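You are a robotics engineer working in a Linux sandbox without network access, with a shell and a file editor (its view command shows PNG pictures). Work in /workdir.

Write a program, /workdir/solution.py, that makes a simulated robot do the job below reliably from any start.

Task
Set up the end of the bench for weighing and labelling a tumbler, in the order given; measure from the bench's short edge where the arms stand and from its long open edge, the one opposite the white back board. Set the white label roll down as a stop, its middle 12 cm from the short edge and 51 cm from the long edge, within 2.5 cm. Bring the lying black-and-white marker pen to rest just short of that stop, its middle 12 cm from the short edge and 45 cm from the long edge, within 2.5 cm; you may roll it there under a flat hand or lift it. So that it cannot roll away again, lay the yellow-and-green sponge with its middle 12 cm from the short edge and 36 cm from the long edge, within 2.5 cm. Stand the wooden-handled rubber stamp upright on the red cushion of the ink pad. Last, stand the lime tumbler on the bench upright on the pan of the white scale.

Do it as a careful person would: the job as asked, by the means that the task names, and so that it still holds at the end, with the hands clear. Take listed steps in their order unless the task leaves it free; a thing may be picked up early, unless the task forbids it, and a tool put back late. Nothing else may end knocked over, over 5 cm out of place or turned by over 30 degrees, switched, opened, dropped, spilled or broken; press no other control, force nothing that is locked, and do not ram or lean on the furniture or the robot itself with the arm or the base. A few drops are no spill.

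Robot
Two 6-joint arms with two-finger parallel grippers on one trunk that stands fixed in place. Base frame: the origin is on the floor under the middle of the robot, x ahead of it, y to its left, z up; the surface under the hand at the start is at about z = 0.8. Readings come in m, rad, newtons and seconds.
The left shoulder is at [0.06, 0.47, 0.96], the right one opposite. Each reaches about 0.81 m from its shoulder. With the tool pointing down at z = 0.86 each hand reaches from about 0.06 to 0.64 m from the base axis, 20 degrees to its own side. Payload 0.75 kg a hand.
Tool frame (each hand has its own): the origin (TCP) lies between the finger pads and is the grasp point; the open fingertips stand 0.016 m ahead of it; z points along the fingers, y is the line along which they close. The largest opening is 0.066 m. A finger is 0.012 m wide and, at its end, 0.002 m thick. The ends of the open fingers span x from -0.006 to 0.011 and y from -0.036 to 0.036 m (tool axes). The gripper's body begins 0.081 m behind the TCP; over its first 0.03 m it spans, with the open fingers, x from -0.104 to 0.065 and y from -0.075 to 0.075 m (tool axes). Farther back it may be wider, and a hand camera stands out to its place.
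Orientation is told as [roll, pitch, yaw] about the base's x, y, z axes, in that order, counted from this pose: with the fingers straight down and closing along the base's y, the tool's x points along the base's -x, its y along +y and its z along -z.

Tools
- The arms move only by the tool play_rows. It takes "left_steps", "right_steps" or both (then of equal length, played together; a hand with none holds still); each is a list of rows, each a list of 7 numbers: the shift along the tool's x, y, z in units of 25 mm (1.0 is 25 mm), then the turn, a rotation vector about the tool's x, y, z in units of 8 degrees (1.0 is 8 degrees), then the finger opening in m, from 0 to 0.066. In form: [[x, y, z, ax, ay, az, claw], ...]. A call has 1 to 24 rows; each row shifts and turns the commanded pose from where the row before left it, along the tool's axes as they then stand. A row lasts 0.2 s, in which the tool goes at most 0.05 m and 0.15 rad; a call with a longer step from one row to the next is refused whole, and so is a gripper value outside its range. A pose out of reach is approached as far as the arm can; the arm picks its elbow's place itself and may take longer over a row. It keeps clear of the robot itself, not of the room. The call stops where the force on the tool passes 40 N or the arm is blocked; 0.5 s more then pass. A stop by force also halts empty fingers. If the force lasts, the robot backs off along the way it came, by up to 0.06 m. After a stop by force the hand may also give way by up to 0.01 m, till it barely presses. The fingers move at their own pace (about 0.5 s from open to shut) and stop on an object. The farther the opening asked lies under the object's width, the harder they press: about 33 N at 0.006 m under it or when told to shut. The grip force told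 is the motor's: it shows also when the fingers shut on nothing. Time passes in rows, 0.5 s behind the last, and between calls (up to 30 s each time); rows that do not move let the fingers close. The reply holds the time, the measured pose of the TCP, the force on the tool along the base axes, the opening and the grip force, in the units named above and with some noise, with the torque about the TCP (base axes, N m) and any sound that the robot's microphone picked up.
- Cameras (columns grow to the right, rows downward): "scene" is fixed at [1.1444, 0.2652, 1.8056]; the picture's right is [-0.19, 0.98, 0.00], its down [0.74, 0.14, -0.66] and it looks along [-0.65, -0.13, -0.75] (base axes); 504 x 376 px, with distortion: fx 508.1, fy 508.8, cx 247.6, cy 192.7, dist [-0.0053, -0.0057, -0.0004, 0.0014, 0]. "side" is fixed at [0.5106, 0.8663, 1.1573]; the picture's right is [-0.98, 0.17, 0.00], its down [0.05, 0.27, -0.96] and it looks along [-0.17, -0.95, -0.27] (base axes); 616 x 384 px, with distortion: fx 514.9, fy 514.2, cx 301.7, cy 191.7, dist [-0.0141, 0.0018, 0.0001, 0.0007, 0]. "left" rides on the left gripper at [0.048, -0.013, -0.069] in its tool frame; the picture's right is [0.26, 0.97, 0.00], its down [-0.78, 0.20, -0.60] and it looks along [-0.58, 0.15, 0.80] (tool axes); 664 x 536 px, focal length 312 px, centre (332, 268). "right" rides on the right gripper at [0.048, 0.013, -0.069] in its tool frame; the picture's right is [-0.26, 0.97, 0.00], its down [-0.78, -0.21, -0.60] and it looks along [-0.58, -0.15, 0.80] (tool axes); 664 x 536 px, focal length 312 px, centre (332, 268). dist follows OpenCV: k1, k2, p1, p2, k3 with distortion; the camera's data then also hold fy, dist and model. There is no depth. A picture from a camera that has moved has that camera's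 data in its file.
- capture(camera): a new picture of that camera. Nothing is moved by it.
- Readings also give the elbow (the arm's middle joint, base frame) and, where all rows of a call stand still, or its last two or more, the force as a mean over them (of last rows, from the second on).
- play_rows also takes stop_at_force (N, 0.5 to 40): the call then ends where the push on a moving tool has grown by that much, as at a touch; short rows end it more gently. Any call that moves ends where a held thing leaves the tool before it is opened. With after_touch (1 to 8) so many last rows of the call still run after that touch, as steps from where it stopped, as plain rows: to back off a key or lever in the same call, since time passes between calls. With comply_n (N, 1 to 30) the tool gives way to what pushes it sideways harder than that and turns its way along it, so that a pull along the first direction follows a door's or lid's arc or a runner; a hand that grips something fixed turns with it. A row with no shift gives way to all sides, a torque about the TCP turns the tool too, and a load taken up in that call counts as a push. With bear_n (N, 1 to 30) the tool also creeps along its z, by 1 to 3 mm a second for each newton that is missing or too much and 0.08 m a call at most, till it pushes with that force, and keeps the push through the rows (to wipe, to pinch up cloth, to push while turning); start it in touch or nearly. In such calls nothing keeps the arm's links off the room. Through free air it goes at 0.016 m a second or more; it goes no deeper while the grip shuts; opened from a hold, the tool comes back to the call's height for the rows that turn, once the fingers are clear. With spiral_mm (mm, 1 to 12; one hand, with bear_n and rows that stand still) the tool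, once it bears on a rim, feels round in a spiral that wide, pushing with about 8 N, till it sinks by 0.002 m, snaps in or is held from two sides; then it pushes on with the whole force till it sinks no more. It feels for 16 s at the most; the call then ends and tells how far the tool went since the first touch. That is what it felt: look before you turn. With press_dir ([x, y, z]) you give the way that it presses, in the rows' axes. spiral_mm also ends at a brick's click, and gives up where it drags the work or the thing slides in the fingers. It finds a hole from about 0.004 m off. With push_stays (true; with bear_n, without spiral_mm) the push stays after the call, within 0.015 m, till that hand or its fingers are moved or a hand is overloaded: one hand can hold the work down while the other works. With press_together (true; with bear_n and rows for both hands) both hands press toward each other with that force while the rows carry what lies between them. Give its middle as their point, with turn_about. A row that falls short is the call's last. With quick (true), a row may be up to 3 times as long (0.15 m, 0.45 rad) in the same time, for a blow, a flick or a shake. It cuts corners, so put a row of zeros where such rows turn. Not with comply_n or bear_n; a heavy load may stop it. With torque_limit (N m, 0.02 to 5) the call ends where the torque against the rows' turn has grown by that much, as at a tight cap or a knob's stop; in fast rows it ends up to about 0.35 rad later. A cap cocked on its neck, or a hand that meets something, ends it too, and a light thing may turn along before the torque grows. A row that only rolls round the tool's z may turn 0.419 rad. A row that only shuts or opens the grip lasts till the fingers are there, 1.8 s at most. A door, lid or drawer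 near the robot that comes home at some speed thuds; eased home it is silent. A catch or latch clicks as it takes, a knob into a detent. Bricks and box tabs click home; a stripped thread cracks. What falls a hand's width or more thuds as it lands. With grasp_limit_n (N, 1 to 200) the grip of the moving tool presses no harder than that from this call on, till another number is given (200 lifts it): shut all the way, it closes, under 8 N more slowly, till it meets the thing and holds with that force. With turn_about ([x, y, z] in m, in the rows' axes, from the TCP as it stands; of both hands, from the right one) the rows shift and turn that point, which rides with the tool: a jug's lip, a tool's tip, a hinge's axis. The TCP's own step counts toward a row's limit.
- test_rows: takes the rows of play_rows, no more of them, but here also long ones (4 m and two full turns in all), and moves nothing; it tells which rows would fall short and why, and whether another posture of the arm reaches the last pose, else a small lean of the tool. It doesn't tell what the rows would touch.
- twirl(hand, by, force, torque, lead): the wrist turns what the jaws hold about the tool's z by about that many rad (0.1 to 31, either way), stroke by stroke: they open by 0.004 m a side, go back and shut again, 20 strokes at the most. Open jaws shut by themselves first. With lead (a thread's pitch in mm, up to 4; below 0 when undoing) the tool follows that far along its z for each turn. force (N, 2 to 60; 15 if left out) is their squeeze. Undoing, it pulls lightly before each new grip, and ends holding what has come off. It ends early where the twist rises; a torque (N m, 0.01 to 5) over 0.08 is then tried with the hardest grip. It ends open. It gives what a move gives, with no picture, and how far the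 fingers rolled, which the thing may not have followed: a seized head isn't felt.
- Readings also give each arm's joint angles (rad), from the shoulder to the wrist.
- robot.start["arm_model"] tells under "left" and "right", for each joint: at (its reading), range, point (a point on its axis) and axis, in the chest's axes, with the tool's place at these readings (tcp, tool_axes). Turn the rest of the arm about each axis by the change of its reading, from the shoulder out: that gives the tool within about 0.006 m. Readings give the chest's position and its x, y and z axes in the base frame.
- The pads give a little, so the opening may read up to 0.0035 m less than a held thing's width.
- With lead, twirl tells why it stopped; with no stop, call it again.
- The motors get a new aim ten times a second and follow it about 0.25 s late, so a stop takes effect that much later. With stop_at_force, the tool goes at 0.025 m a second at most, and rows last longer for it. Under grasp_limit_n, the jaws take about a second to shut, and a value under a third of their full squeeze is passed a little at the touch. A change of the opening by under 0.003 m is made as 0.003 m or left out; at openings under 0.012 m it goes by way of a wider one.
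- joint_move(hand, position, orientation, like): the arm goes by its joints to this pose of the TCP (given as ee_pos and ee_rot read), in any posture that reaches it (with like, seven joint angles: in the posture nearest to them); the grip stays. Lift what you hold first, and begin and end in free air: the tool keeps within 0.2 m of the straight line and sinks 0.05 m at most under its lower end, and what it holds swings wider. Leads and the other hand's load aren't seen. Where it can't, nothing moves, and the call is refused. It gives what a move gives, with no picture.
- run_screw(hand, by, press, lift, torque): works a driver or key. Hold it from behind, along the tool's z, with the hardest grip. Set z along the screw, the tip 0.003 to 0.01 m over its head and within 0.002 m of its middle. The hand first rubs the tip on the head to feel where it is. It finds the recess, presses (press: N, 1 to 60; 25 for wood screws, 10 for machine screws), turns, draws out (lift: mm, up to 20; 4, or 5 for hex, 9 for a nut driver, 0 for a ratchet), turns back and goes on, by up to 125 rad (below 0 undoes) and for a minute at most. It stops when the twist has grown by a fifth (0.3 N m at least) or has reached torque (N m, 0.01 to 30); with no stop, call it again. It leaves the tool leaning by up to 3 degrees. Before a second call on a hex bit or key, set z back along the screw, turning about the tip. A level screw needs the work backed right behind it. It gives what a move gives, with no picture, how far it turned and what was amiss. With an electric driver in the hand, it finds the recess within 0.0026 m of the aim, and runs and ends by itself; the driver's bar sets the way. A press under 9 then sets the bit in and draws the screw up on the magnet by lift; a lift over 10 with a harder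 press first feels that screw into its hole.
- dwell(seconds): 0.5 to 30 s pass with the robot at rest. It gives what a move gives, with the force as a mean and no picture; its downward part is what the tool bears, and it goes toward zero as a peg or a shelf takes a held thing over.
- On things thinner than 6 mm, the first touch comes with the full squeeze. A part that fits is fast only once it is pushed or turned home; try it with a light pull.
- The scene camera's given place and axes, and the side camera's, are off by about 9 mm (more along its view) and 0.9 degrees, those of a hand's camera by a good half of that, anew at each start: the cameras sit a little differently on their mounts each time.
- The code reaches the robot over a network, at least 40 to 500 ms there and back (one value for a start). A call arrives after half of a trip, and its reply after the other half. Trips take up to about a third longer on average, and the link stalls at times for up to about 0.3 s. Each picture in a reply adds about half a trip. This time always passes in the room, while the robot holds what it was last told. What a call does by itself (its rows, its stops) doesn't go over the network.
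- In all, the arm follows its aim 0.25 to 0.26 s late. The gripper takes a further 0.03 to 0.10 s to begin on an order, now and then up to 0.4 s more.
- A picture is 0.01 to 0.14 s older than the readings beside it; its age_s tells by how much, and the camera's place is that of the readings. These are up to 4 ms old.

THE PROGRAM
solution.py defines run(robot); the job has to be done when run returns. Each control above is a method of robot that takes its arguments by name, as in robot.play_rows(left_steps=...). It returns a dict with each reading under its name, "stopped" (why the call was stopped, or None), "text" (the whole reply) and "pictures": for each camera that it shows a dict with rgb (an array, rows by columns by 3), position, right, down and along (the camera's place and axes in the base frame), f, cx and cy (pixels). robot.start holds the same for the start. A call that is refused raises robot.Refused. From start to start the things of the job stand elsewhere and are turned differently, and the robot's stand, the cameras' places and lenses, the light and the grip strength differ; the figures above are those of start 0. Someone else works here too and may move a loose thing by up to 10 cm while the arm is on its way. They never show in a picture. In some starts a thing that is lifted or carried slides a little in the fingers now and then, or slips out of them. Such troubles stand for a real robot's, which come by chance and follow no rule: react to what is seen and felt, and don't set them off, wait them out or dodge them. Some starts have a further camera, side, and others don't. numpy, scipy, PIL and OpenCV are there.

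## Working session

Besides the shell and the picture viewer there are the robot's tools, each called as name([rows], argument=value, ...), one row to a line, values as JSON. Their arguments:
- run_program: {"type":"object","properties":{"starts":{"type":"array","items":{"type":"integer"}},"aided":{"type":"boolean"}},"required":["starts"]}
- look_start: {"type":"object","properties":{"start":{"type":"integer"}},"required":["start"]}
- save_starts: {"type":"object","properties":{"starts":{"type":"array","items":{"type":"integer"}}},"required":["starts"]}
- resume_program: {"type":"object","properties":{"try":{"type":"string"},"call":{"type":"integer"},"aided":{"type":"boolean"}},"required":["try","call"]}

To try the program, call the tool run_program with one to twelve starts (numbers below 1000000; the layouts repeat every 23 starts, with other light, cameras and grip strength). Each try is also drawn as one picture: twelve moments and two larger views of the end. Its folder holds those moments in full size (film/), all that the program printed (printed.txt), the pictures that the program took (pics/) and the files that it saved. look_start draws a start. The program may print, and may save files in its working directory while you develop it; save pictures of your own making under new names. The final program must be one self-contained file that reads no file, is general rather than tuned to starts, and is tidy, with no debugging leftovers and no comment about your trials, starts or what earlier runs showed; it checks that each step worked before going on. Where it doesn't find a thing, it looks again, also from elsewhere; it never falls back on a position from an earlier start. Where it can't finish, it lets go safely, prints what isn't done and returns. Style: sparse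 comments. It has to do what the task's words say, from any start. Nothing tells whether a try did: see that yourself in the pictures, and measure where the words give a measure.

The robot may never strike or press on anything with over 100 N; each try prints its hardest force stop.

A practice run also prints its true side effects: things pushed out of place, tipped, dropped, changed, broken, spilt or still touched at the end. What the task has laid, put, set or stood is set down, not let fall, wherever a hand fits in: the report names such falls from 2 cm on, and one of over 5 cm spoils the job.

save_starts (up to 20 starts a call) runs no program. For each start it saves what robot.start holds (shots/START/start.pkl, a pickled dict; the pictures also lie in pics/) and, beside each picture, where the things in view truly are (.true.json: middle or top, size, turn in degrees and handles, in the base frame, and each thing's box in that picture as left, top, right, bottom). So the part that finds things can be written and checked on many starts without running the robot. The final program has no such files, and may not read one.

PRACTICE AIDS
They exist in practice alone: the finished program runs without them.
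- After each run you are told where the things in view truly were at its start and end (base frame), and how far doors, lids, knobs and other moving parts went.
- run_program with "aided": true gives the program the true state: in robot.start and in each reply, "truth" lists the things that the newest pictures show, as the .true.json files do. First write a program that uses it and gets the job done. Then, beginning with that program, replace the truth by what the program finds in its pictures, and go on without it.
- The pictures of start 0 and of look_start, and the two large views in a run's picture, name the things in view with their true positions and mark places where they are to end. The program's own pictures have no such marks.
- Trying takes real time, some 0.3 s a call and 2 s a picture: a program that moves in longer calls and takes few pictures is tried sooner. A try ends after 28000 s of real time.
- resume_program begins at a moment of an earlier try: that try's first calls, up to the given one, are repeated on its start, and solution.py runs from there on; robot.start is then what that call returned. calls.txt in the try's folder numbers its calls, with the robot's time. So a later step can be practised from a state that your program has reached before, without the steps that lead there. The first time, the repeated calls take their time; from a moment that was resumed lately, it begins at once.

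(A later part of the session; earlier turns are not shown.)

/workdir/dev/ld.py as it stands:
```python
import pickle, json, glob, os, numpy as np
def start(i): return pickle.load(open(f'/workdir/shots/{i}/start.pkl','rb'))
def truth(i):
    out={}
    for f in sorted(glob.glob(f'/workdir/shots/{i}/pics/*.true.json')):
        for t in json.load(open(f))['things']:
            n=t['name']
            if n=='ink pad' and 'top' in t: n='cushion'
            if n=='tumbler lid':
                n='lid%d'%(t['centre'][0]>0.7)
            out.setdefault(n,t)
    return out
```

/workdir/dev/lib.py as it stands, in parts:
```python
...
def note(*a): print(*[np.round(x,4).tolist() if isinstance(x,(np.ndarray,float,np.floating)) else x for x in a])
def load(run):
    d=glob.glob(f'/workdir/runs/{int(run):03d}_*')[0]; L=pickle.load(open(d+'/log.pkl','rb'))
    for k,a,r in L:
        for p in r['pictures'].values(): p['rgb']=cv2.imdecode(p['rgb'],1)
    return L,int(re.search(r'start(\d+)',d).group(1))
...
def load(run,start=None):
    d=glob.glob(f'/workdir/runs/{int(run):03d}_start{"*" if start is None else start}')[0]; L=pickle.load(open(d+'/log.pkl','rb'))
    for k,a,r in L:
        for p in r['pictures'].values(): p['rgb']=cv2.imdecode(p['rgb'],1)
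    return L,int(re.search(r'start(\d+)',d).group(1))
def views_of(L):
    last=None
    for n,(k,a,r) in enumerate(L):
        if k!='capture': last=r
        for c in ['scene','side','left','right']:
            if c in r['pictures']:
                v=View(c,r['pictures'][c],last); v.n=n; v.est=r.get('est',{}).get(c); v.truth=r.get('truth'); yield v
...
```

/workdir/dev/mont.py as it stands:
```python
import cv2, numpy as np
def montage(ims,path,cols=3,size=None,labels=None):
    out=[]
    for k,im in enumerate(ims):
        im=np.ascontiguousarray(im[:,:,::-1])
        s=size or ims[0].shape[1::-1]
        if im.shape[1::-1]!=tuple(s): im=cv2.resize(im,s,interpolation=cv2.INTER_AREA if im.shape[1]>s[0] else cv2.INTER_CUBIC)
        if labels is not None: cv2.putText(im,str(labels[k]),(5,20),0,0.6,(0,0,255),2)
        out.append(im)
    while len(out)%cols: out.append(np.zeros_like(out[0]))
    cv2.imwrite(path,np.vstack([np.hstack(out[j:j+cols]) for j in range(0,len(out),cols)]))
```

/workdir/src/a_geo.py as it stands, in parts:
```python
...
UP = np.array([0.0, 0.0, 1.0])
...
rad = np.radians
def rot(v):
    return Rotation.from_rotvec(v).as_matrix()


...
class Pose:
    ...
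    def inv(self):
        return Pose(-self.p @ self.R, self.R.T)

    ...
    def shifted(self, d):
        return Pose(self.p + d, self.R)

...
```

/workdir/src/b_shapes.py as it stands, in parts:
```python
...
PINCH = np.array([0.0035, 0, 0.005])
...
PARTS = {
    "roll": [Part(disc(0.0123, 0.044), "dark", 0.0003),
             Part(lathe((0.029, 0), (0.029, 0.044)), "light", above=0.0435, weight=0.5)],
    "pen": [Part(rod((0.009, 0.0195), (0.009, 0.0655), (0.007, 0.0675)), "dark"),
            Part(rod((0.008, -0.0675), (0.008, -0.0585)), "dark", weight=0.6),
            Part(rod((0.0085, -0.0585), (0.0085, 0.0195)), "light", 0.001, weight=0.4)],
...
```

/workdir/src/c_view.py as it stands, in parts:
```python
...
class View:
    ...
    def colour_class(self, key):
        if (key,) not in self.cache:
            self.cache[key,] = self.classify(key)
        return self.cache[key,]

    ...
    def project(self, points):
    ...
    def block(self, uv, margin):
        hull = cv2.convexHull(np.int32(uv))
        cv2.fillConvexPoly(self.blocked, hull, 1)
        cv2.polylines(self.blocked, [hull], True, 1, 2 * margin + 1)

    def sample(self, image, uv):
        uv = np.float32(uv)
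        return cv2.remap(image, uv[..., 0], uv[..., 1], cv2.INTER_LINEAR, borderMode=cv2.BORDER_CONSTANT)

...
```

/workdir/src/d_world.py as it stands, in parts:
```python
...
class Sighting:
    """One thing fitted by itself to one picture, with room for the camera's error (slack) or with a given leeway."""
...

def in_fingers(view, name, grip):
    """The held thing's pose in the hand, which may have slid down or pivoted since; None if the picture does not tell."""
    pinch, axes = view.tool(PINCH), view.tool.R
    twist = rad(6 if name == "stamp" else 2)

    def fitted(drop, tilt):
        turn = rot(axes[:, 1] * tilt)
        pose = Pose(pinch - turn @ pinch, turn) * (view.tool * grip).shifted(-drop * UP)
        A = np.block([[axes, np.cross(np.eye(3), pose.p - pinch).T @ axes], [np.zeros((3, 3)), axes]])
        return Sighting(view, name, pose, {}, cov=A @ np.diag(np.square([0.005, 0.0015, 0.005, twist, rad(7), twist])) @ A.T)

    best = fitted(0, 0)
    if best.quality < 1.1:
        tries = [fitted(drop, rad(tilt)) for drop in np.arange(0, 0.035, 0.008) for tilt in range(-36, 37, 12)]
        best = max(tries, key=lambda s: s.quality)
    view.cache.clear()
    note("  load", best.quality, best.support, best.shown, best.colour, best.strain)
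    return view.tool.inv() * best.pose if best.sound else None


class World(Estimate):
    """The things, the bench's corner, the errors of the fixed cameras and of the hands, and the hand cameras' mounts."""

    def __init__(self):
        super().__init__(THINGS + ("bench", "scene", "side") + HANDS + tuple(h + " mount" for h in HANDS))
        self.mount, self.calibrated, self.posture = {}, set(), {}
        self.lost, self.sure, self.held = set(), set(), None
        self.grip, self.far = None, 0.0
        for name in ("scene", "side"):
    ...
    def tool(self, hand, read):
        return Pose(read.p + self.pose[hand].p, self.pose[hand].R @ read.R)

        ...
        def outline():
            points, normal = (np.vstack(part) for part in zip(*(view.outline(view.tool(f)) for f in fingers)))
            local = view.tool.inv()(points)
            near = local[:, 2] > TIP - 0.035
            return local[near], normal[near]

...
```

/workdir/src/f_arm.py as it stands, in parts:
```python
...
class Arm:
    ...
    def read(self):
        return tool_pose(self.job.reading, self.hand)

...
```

View /workdir/dev/a.png

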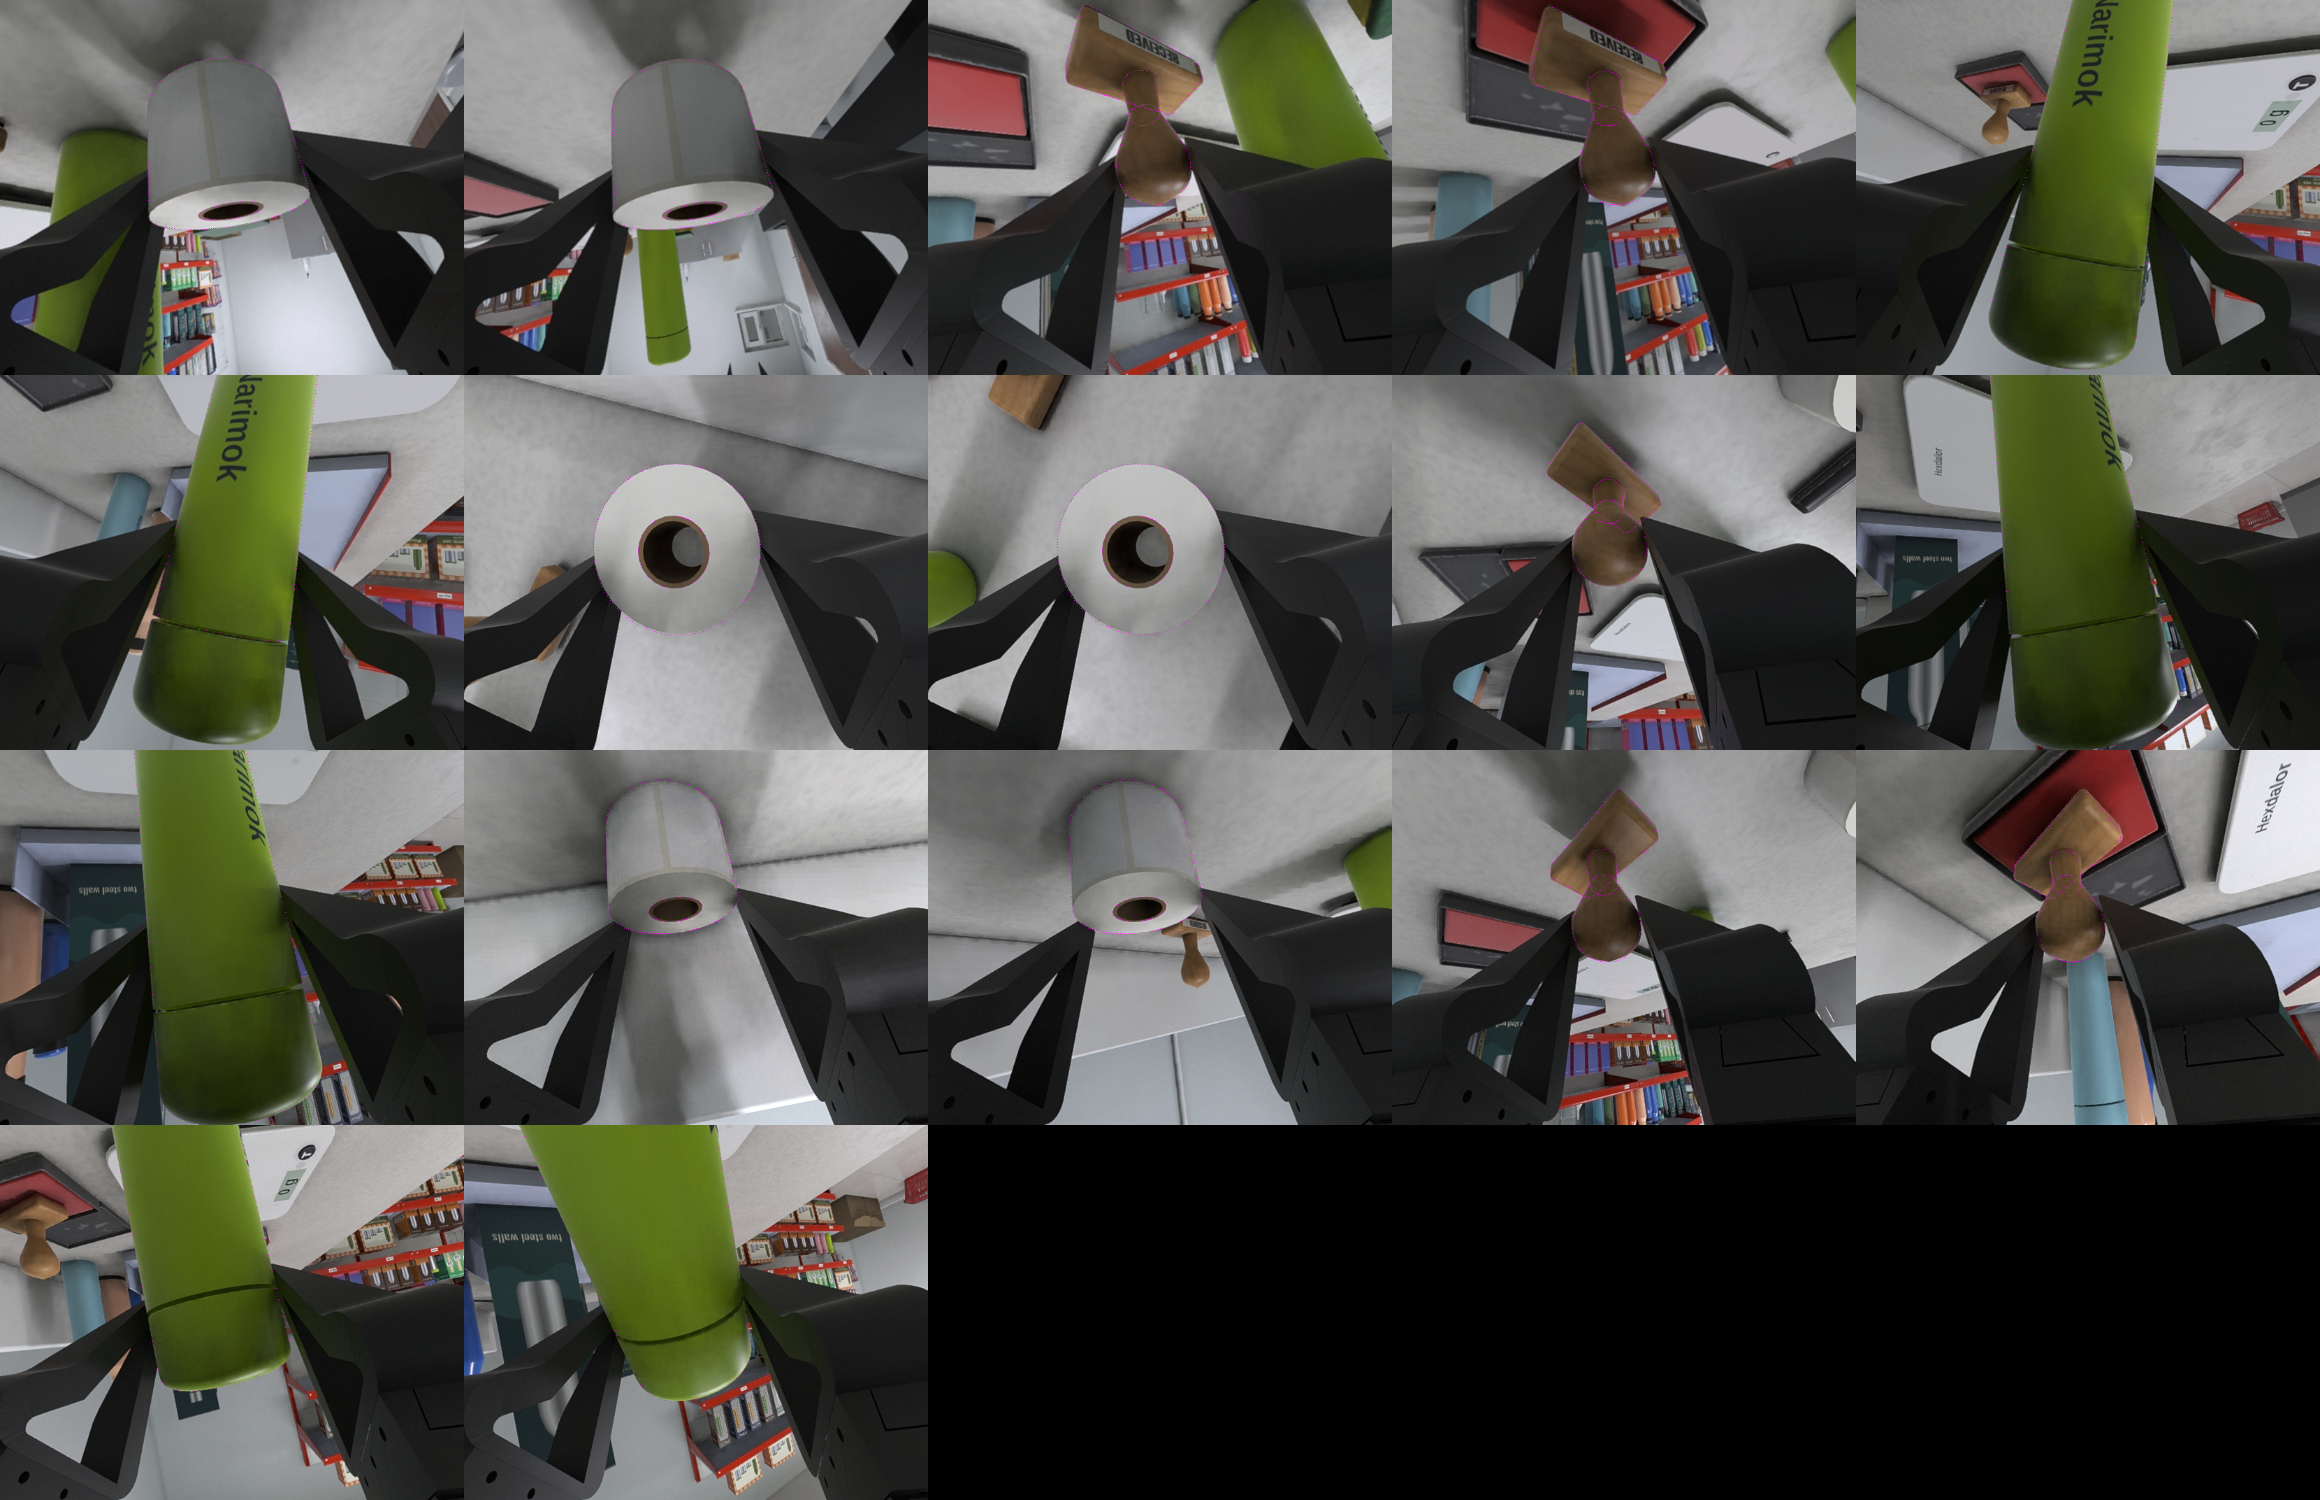

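```bash
cd /workdir && export OMP_NUM_THREADS=1 OPENBLAS_NUM_THREADS=1 && cat > dev/t17.py <<'EOF'
exec(open('/workdir/dev/lib.py').read())
for st in (0,10,18):
    L,i=load(9,st)
    for v in views_of(L):
        if v.n in {0:(122,125),10:(110,113),18:(192,195)}[st] or v.n==0 and v.name=='scene':
            print(st,v.n,[(k,np.median(v.im[v.colour_class(k)>0],0).round(2).tolist()) for k in ('wood','red')])
EOF
python dev/t17.py
for w in "(0.3, 0.7, -1), 0.05" "(0, 1, -1), 0.04"; do sed -i "s/\"wood\": ((.*, -1), 0.0[0-9]), \"yellow\"/\"wood\": ($w), \"yellow\"/" src/c_view.py; grep '^CHANNELS' src/c_view.py; python dev/t16.py | grep -B1 stamp; python dev/t14.py 0 40 stamp; done
```

```text
0 0 [('wood', [0.9800000190734863, 0.7799999713897705, 0.5899999737739563]), ('red', [1.0099999904632568, 0.3700000047683716, 0.3700000047683716])]
0 122 [('wood', [0.5699999928474426, 0.4399999976158142, 0.3100000023841858]), ('red', [1.1200000047683716, 0.5, 0.5199999809265137])]
0 125 [('wood', [0.5099999904632568, 0.38999998569488525, 0.25999999046325684]), ('red', [0.75, 0.28999999165534973, 0.27000001072883606])]
10 0 [('wood', [0.699999988079071, 0.5299999713897705, 0.3700000047683716]), ('red', [0.7900000214576721, 0.3499999940395355, 0.3400000035762787])]
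10 110 [('wood', [0.5600000023841858, 0.4399999976158142, 0.30000001192092896]), ('red', [0.8500000238418579, 0.33000001311302185, 0.27000001072883606])]
10 113 [('wood', [0.7099999785423279, 0.5400000214576721, 0.3700000047683716]), ('red', [0.7300000190734863, 0.23000000417232513, 0.2199999988079071])]
18 0 [('wood', [0.8299999833106995, 0.6399999856948853, 0.44999998807907104]), ('red', [0.7400000095367432, 0.3199999928474426, 0.3100000023841858])]
18 192 [('wood', [0.5099999904632568, 0.4000000059604645, 0.2800000011920929]), ('red', [0.949999988079071, 0.4399999976158142, 0.41999998688697815])]
18 195 [('wood', [0.6600000262260437, 0.5099999904632568, 0.3499999940395355]), ('red', [0.5799999833106995, 0.20000000298023224, 0.1899999976158142])]
CHANNELS = {"red": ((1, -0.5, -0.5), 0.1), "wood": ((0.3, 0.7, -1), 0.05), "yellow": ((0.5, 0.5, -1), 0.08),
  load 1.0096 0.7793 0.6179 0.6 0.4844
0 122 stamp slide [-2.2 -1.5  0.5] turn [ 0.9 -2.1 -0.5] tilt 2.3 true 0 err [-2.8  3.   0.6] 0.33s
  load 0.9767 0.718 0.618 0.6667 0.4023
0 125 stamp slide [-1.8 -1.7  0.3] turn [ 0.1 -2.3 -1.1] tilt 3.3 true 0 err [-3.1  2.5  1.9] 0.33s
--
  load 1.1936 0.9848 0.5 0.6667 0.4329
10 110 stamp slide [-1.4 -0.8  2.2] turn [ 1.1 -1.  -0.9] tilt 1.2 true 0 err [-3.  -4.6  2.8] 0.02s
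  load 1.0491 0.8333 0.5 0.6667 0.4638
10 113 stamp slide [-1.7  0.3  2.1] turn [ 0.5 -1.9 -1.1] tilt 2.8 true 1 err [ 1.1 -4.9  3.6] 0.32s
--
  load 1.2732 1.0 0.5606 0.7143 0.6265
18 192 stamp slide [-1.5 -1.5  1.4] turn [ 0.5 -3.3 -0.1] tilt 3.3 true 0 err [ 2.1 -0.8  0.8] 0.02s
  load 1.2176 0.9459 0.5606 0.7143 0.7039
18 195 stamp slide [-2.2  0.9  1.7] turn [ 0.6 -3.2  0. ] tilt 2.7 true 2 err [2.5 2.1 3.5] 0.02s
stamp ('left', False) 7 [(0.37, 0.35, 14), (0.52, 0.6, 17), (0.53, 0.79, 28), (0.61, 0.8, 36), (0.62, 0.42, 5), (0.67, 0.55, 13), (0.69, 0.41, 23)]
stamp ('left', True) 2 [(0.76, 0.28, 1), (1.36, 0.58, 15)]
stamp ('right', False) 8 [(0.66, 0.62, 25), (0.86, 0.38, 26), (0.87, 0.56, 33), (0.87, 0.64, 2), (0.92, 0.26, 34), (0.98, 0.68, 36), (0.99, 0.65, 37), (1.06, 0.66, 16)]
stamp ('right', True) 29 [(1.05, 0.36, 28), (1.05, 0.4, 7), (1.05, 0.69, 29), (1.07, 0.69, 20), (1.09, 0.49, 39), (1.1, 0.67, 6)]
stamp ('scene', False) 4 [(1.0, 0.68, 6), (1.06, 0.79, 8), (1.08, 0.79, 15), (1.29, 0.64, 5)]
stamp ('scene', True) 33 [(0.71, 0.29, 39), (0.87, 0.41, 9), (0.88, 0.75, 11), (0.94, 0.76, 26), (0.96, 0.7, 2), (1.02, 0.77, 25)]
stamp ('side', False) 11 [(0.86, 0.78, 12), (0.89, 0.79, 35), (0.96, 0.78, 28), (0.99, 0.81, 31), (1.06, 0.75, 13), (1.07, 0.78, 15), (1.09, 0.78, 17), (1.2, 0.78, 23)]
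stamp ('side', True) 19 [(0.74, 0.75, 26), (0.85, 0.85, 9), (0.88, 0.83, 18), (0.92, 0.78, 24), (0.96, 0.75, 10), (0.98, 0.79, 6)]
CHANNELS = {"red": ((1, -0.5, -0.5), 0.1), "wood": ((0, 1, -1), 0.04), "yellow": ((0.5, 0.5, -1), 0.08),
  load 1.034 0.8038 0.6179 0.6 0.4915
0 122 stamp slide [-2.2 -1.5  0.5] turn [ 1.  -2.2 -0.3] tilt 2.3 true 0 err [-2.7  3.   0.6] 0.33s
  load 1.0261 0.7678 0.62 0.6667 0.4192
0 125 stamp slide [-1.9 -1.7  0.5] turn [ 0.8 -1.9 -0.7] tilt 3.2 true 0 err [-3.2  2.2  2.1] 0.33s
--
  load 1.2075 1.0 0.5 0.6667 0.4571
10 110 stamp slide [-1.4 -0.8  2.2] turn [ 1.1 -1.2 -1. ] tilt 1.3 true 0 err [-3.  -4.6  2.8] 0.02s
  load 1.0968 0.8676 0.5152 0.6667 0.3632
10 113 stamp slide [-1.6  0.2  2.2] turn [ 0.8 -0.7 -0.9] tilt 1.8 true 1 err [ 0.8 -5.1  3.7] 0.31s
--
  load 1.2732 1.0 0.5606 0.7143 0.6259
18 192 stamp slide [-1.5 -1.5  1.4] turn [ 0.5 -3.3 -0.1] tilt 3.3 true 0 err [ 2.1 -0.8  0.8] 0.02s
  load 1.2734 1.0 0.5606 0.7143 0.618
18 195 stamp slide [-2.1  0.8  1.6] turn [ 0.5 -3.1  0.1] tilt 2.5 true 2 err [2.6 2.1 3.4] 0.02s
stamp ('left', False) 5 [(0.46, 0.55, 17), (0.52, 0.4, 5), (0.54, 0.39, 14), (0.54, 0.55, 13), (0.61, 0.39, 34)]
stamp ('left', True) 2 [(0.76, 0.28, 1), (1.35, 0.58, 15)]
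stamp ('right', False) 7 [(0.84, 0.39, 26), (0.86, 0.56, 33), (0.87, 0.68, 37), (0.91, 0.64, 2), (0.93, 0.26, 34), (0.97, 0.7, 36), (1.09, 0.66, 16)]
stamp ('right', True) 29 [(0.97, 0.34, 28), (1.05, 0.4, 7), (1.07, 0.69, 20), (1.08, 0.69, 29), (1.1, 0.3, 11), (1.1, 0.5, 39)]
stamp ('scene', False) 4 [(1.01, 0.68, 6), (1.06, 0.79, 8), (1.06, 0.79, 15), (1.29, 0.64, 5)]
stamp ('scene', True) 33 [(0.74, 0.29, 39), (0.88, 0.41, 9), (0.89, 0.75, 11), (0.94, 0.76, 26), (1.0, 0.7, 2), (1.02, 0.75, 29)]
stamp ('side', False) 10 [(0.86, 0.78, 12), (0.86, 0.8, 7), (0.93, 0.78, 24), (0.99, 0.8, 31), (1.06, 0.78, 15), (1.08, 0.78, 17), (1.12, 0.75, 13), (1.2, 0.78, 23)]
stamp ('side', True) 19 [(0.73, 0.75, 26), (0.83, 0.85, 9), (0.9, 0.78, 28), (0.91, 0.83, 18), (0.93, 0.79, 11), (0.97, 0.75, 10)]
```

```bash
cd /workdir && export OMP_NUM_THREADS=1 OPENBLAS_NUM_THREADS=1 && python - <<'EOF'
p='/workdir/src/d_world.py'; s=open(p).read()
old=s[s.index("def in_fingers("):s.index("class World(Estimate)")]
new='''def in_fingers(view, name, grip):
    """The held thing's pose in the hand, where it may have slid down or pivoted; None if the picture does not tell."""
    pinch, axes = view.tool(PINCH), view.tool.R
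    twist = rad(6 if name == "stamp" else 2)
    leeway = np.diag(np.square([0.005, 0.0015, 0.005, twist, rad(7), twist]))

    def fitted(drop, tilt):
        turn = rot(axes[:, 1] * tilt)
        pose = Pose(pinch - turn @ pinch, turn) * (view.tool * grip).shifted(-drop * UP)
        A = np.block([[axes, np.cross(np.eye(3), pose.p - pinch).T @ axes], [np.zeros((3, 3)), axes]])
        found = Sighting(view, name, pose, {}, cov=A @ leeway @ A.T)
        found.quality -= 2 * drop + 0.1 * abs(tilt)
        points, normal = view.outline(found.pose(PARTS[name][0].points))
        if name == "tumbler" and len(points):
            beyond = view.project(points)[0] + 16 * normal
            found.quality -= 4 * (view.sample(view.colour_class("lime"), beyond[None]) > 0).mean()
        return found

    best = max((fitted(drop, rad(tilt)) for drop in np.arange(0, 0.035, 0.008) for tilt in range(-36, 37, 12)), key=lambda s: s.quality)
    view.cache.clear()
    note("  load", best.quality, best.support, best.shown, best.colour, best.strain)
    return view.tool.inv() * best.pose if best.sound else None


'''
s=s.replace(old,new); open(p,'w').write(s)
EOF
python dev/t16.py
```

```text
  load 1.3608 0.9839 0.9394 0.9567 0.2896
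0 36 roll slide [-0.7 -2.5 -0.2] turn [-0.1 -1.1  0. ] tilt 0.8 true 0 err [-2.3  3.1 -1.1] 0.21s
  load 1.3509 0.9839 0.9394 0.9239 0.1276
0 39 roll slide [ 0.1 -1.7 -0.3] turn [ 0.1 -0.5 -0.1] tilt 1.2 true 2 err [-3.5  0.1  1.4] 0.20s
  load 1.034 0.8038 0.6179 0.6 0.4915
0 122 stamp slide [-2.2 -1.5  0.5] turn [ 1.  -2.2 -0.3] tilt 2.3 true 0 err [-2.7  3.   0.6] 0.33s
  load 1.0261 0.7678 0.62 0.6667 0.4192
0 125 stamp slide [-1.9 -1.7  0.5] turn [ 0.8 -1.9 -0.7] tilt 3.2 true 0 err [-3.2  2.2  2.1] 0.33s
  load 1.1265 0.8286 0.5833 0.75 0.1029
0 143 tumbler slide [-0.5  0.3  0.4] turn [-0.4 -0.1  0.4] tilt 0.6 true 1 err [-2.6  3.4  3.8] 0.15s
  load 1.063 0.8286 0.5833 0.5913 0.1053
0 146 tumbler slide [-0.5  0.3  0.4] turn [-0.4 -0.3  0.4] tilt 0.1 true 1 err [-6.4 -1.7  4.2] 0.15s
  load 1.0779 0.9018 0.9056 0.4465 0.1272
10 26 roll slide [-0.6  0.6 -0.3] turn [ 0.2 -1.8  0.1] tilt 1.9 true 0 err [-0.7 -6.2  1. ] 0.26s
  load 1.0196 0.9202 0.9056 0.2534 0.1012
10 29 roll slide [-0.4  0.5 -0.4] turn [ 0.3 -1.3  0.2] tilt 1.3 true 0 err [-0.8 -6.9  0. ] 0.26s
  load 1.2075 1.0 0.5 0.6667 0.4571
10 110 stamp slide [-1.4 -0.8  2.2] turn [ 1.1 -1.2 -1. ] tilt 1.3 true 0 err [-3.  -4.6  2.8] 0.31s
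  load 1.0968 0.8676 0.5152 0.6667 0.3632
10 113 stamp slide [-1.6  0.2  2.2] turn [ 0.8 -0.7 -0.9] tilt 1.8 true 1 err [ 0.8 -5.1  3.7] 0.30s
  load 1.1194 0.7857 0.4667 1.0 0.0414
10 131 tumbler slide [-0.6 -0.7  0. ] turn [ 0.  -0.2  0. ] tilt 0.3 true 0 err [ 1.6 -6.8  3.1] 0.14s
  load 1.2176 0.8929 0.4667 1.0 0.0433
10 134 tumbler slide [-0.6 -0.5  0.1] turn [-0.  -0.   0.1] tilt 0.1 true 0 err [ 0.9 -5.2  4.1] 0.14s
  load 1.0495 0.9524 0.913 0.3765 0.2754
18 25 roll slide [ -0.5   2.4 -25.2] turn [ 0.2  0.6 -0.1] tilt 0.6 true 0 err [ 4.4 -3.2  1. ] 0.19s
  load 1.2408 0.9683 0.913 0.8121 0.2141
18 28 roll slide [ -1.8   1.  -25.2] turn [ 0.2  0.7 -0.1] tilt 0.8 true 4 err [2.3 3.4 0.7] 0.21s
  load 1.2732 1.0 0.5606 0.7143 0.6259
18 192 stamp slide [-1.5 -1.5  1.4] turn [ 0.5 -3.3 -0.1] tilt 3.3 true 0 err [ 2.1 -0.8  0.8] 0.32s
  load 1.2734 1.0 0.5606 0.7143 0.618
18 195 stamp slide [-2.1  0.8  1.6] turn [ 0.5 -3.1  0.1] tilt 2.5 true 2 err [2.6 2.1 3.4] 0.32s
  load 1.1727 1.0 0.3833 1.0 0.6325
18 215 tumbler slide [ -1.6  -0.5 -27.3] turn [ 0.4  0.8 -0.5] tilt 0.4 true 0 err [4.4 2.  4. ] 0.14s
  load 1.0648 1.0 0.35 1.0 2.2672
18 218 tumbler slide [-14.9  -9.3 -22.9] turn [-0.7 29.2  0.7] tilt 28.9 true 27 err [ 1.6  0.7 -1.2] 0.14s
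```

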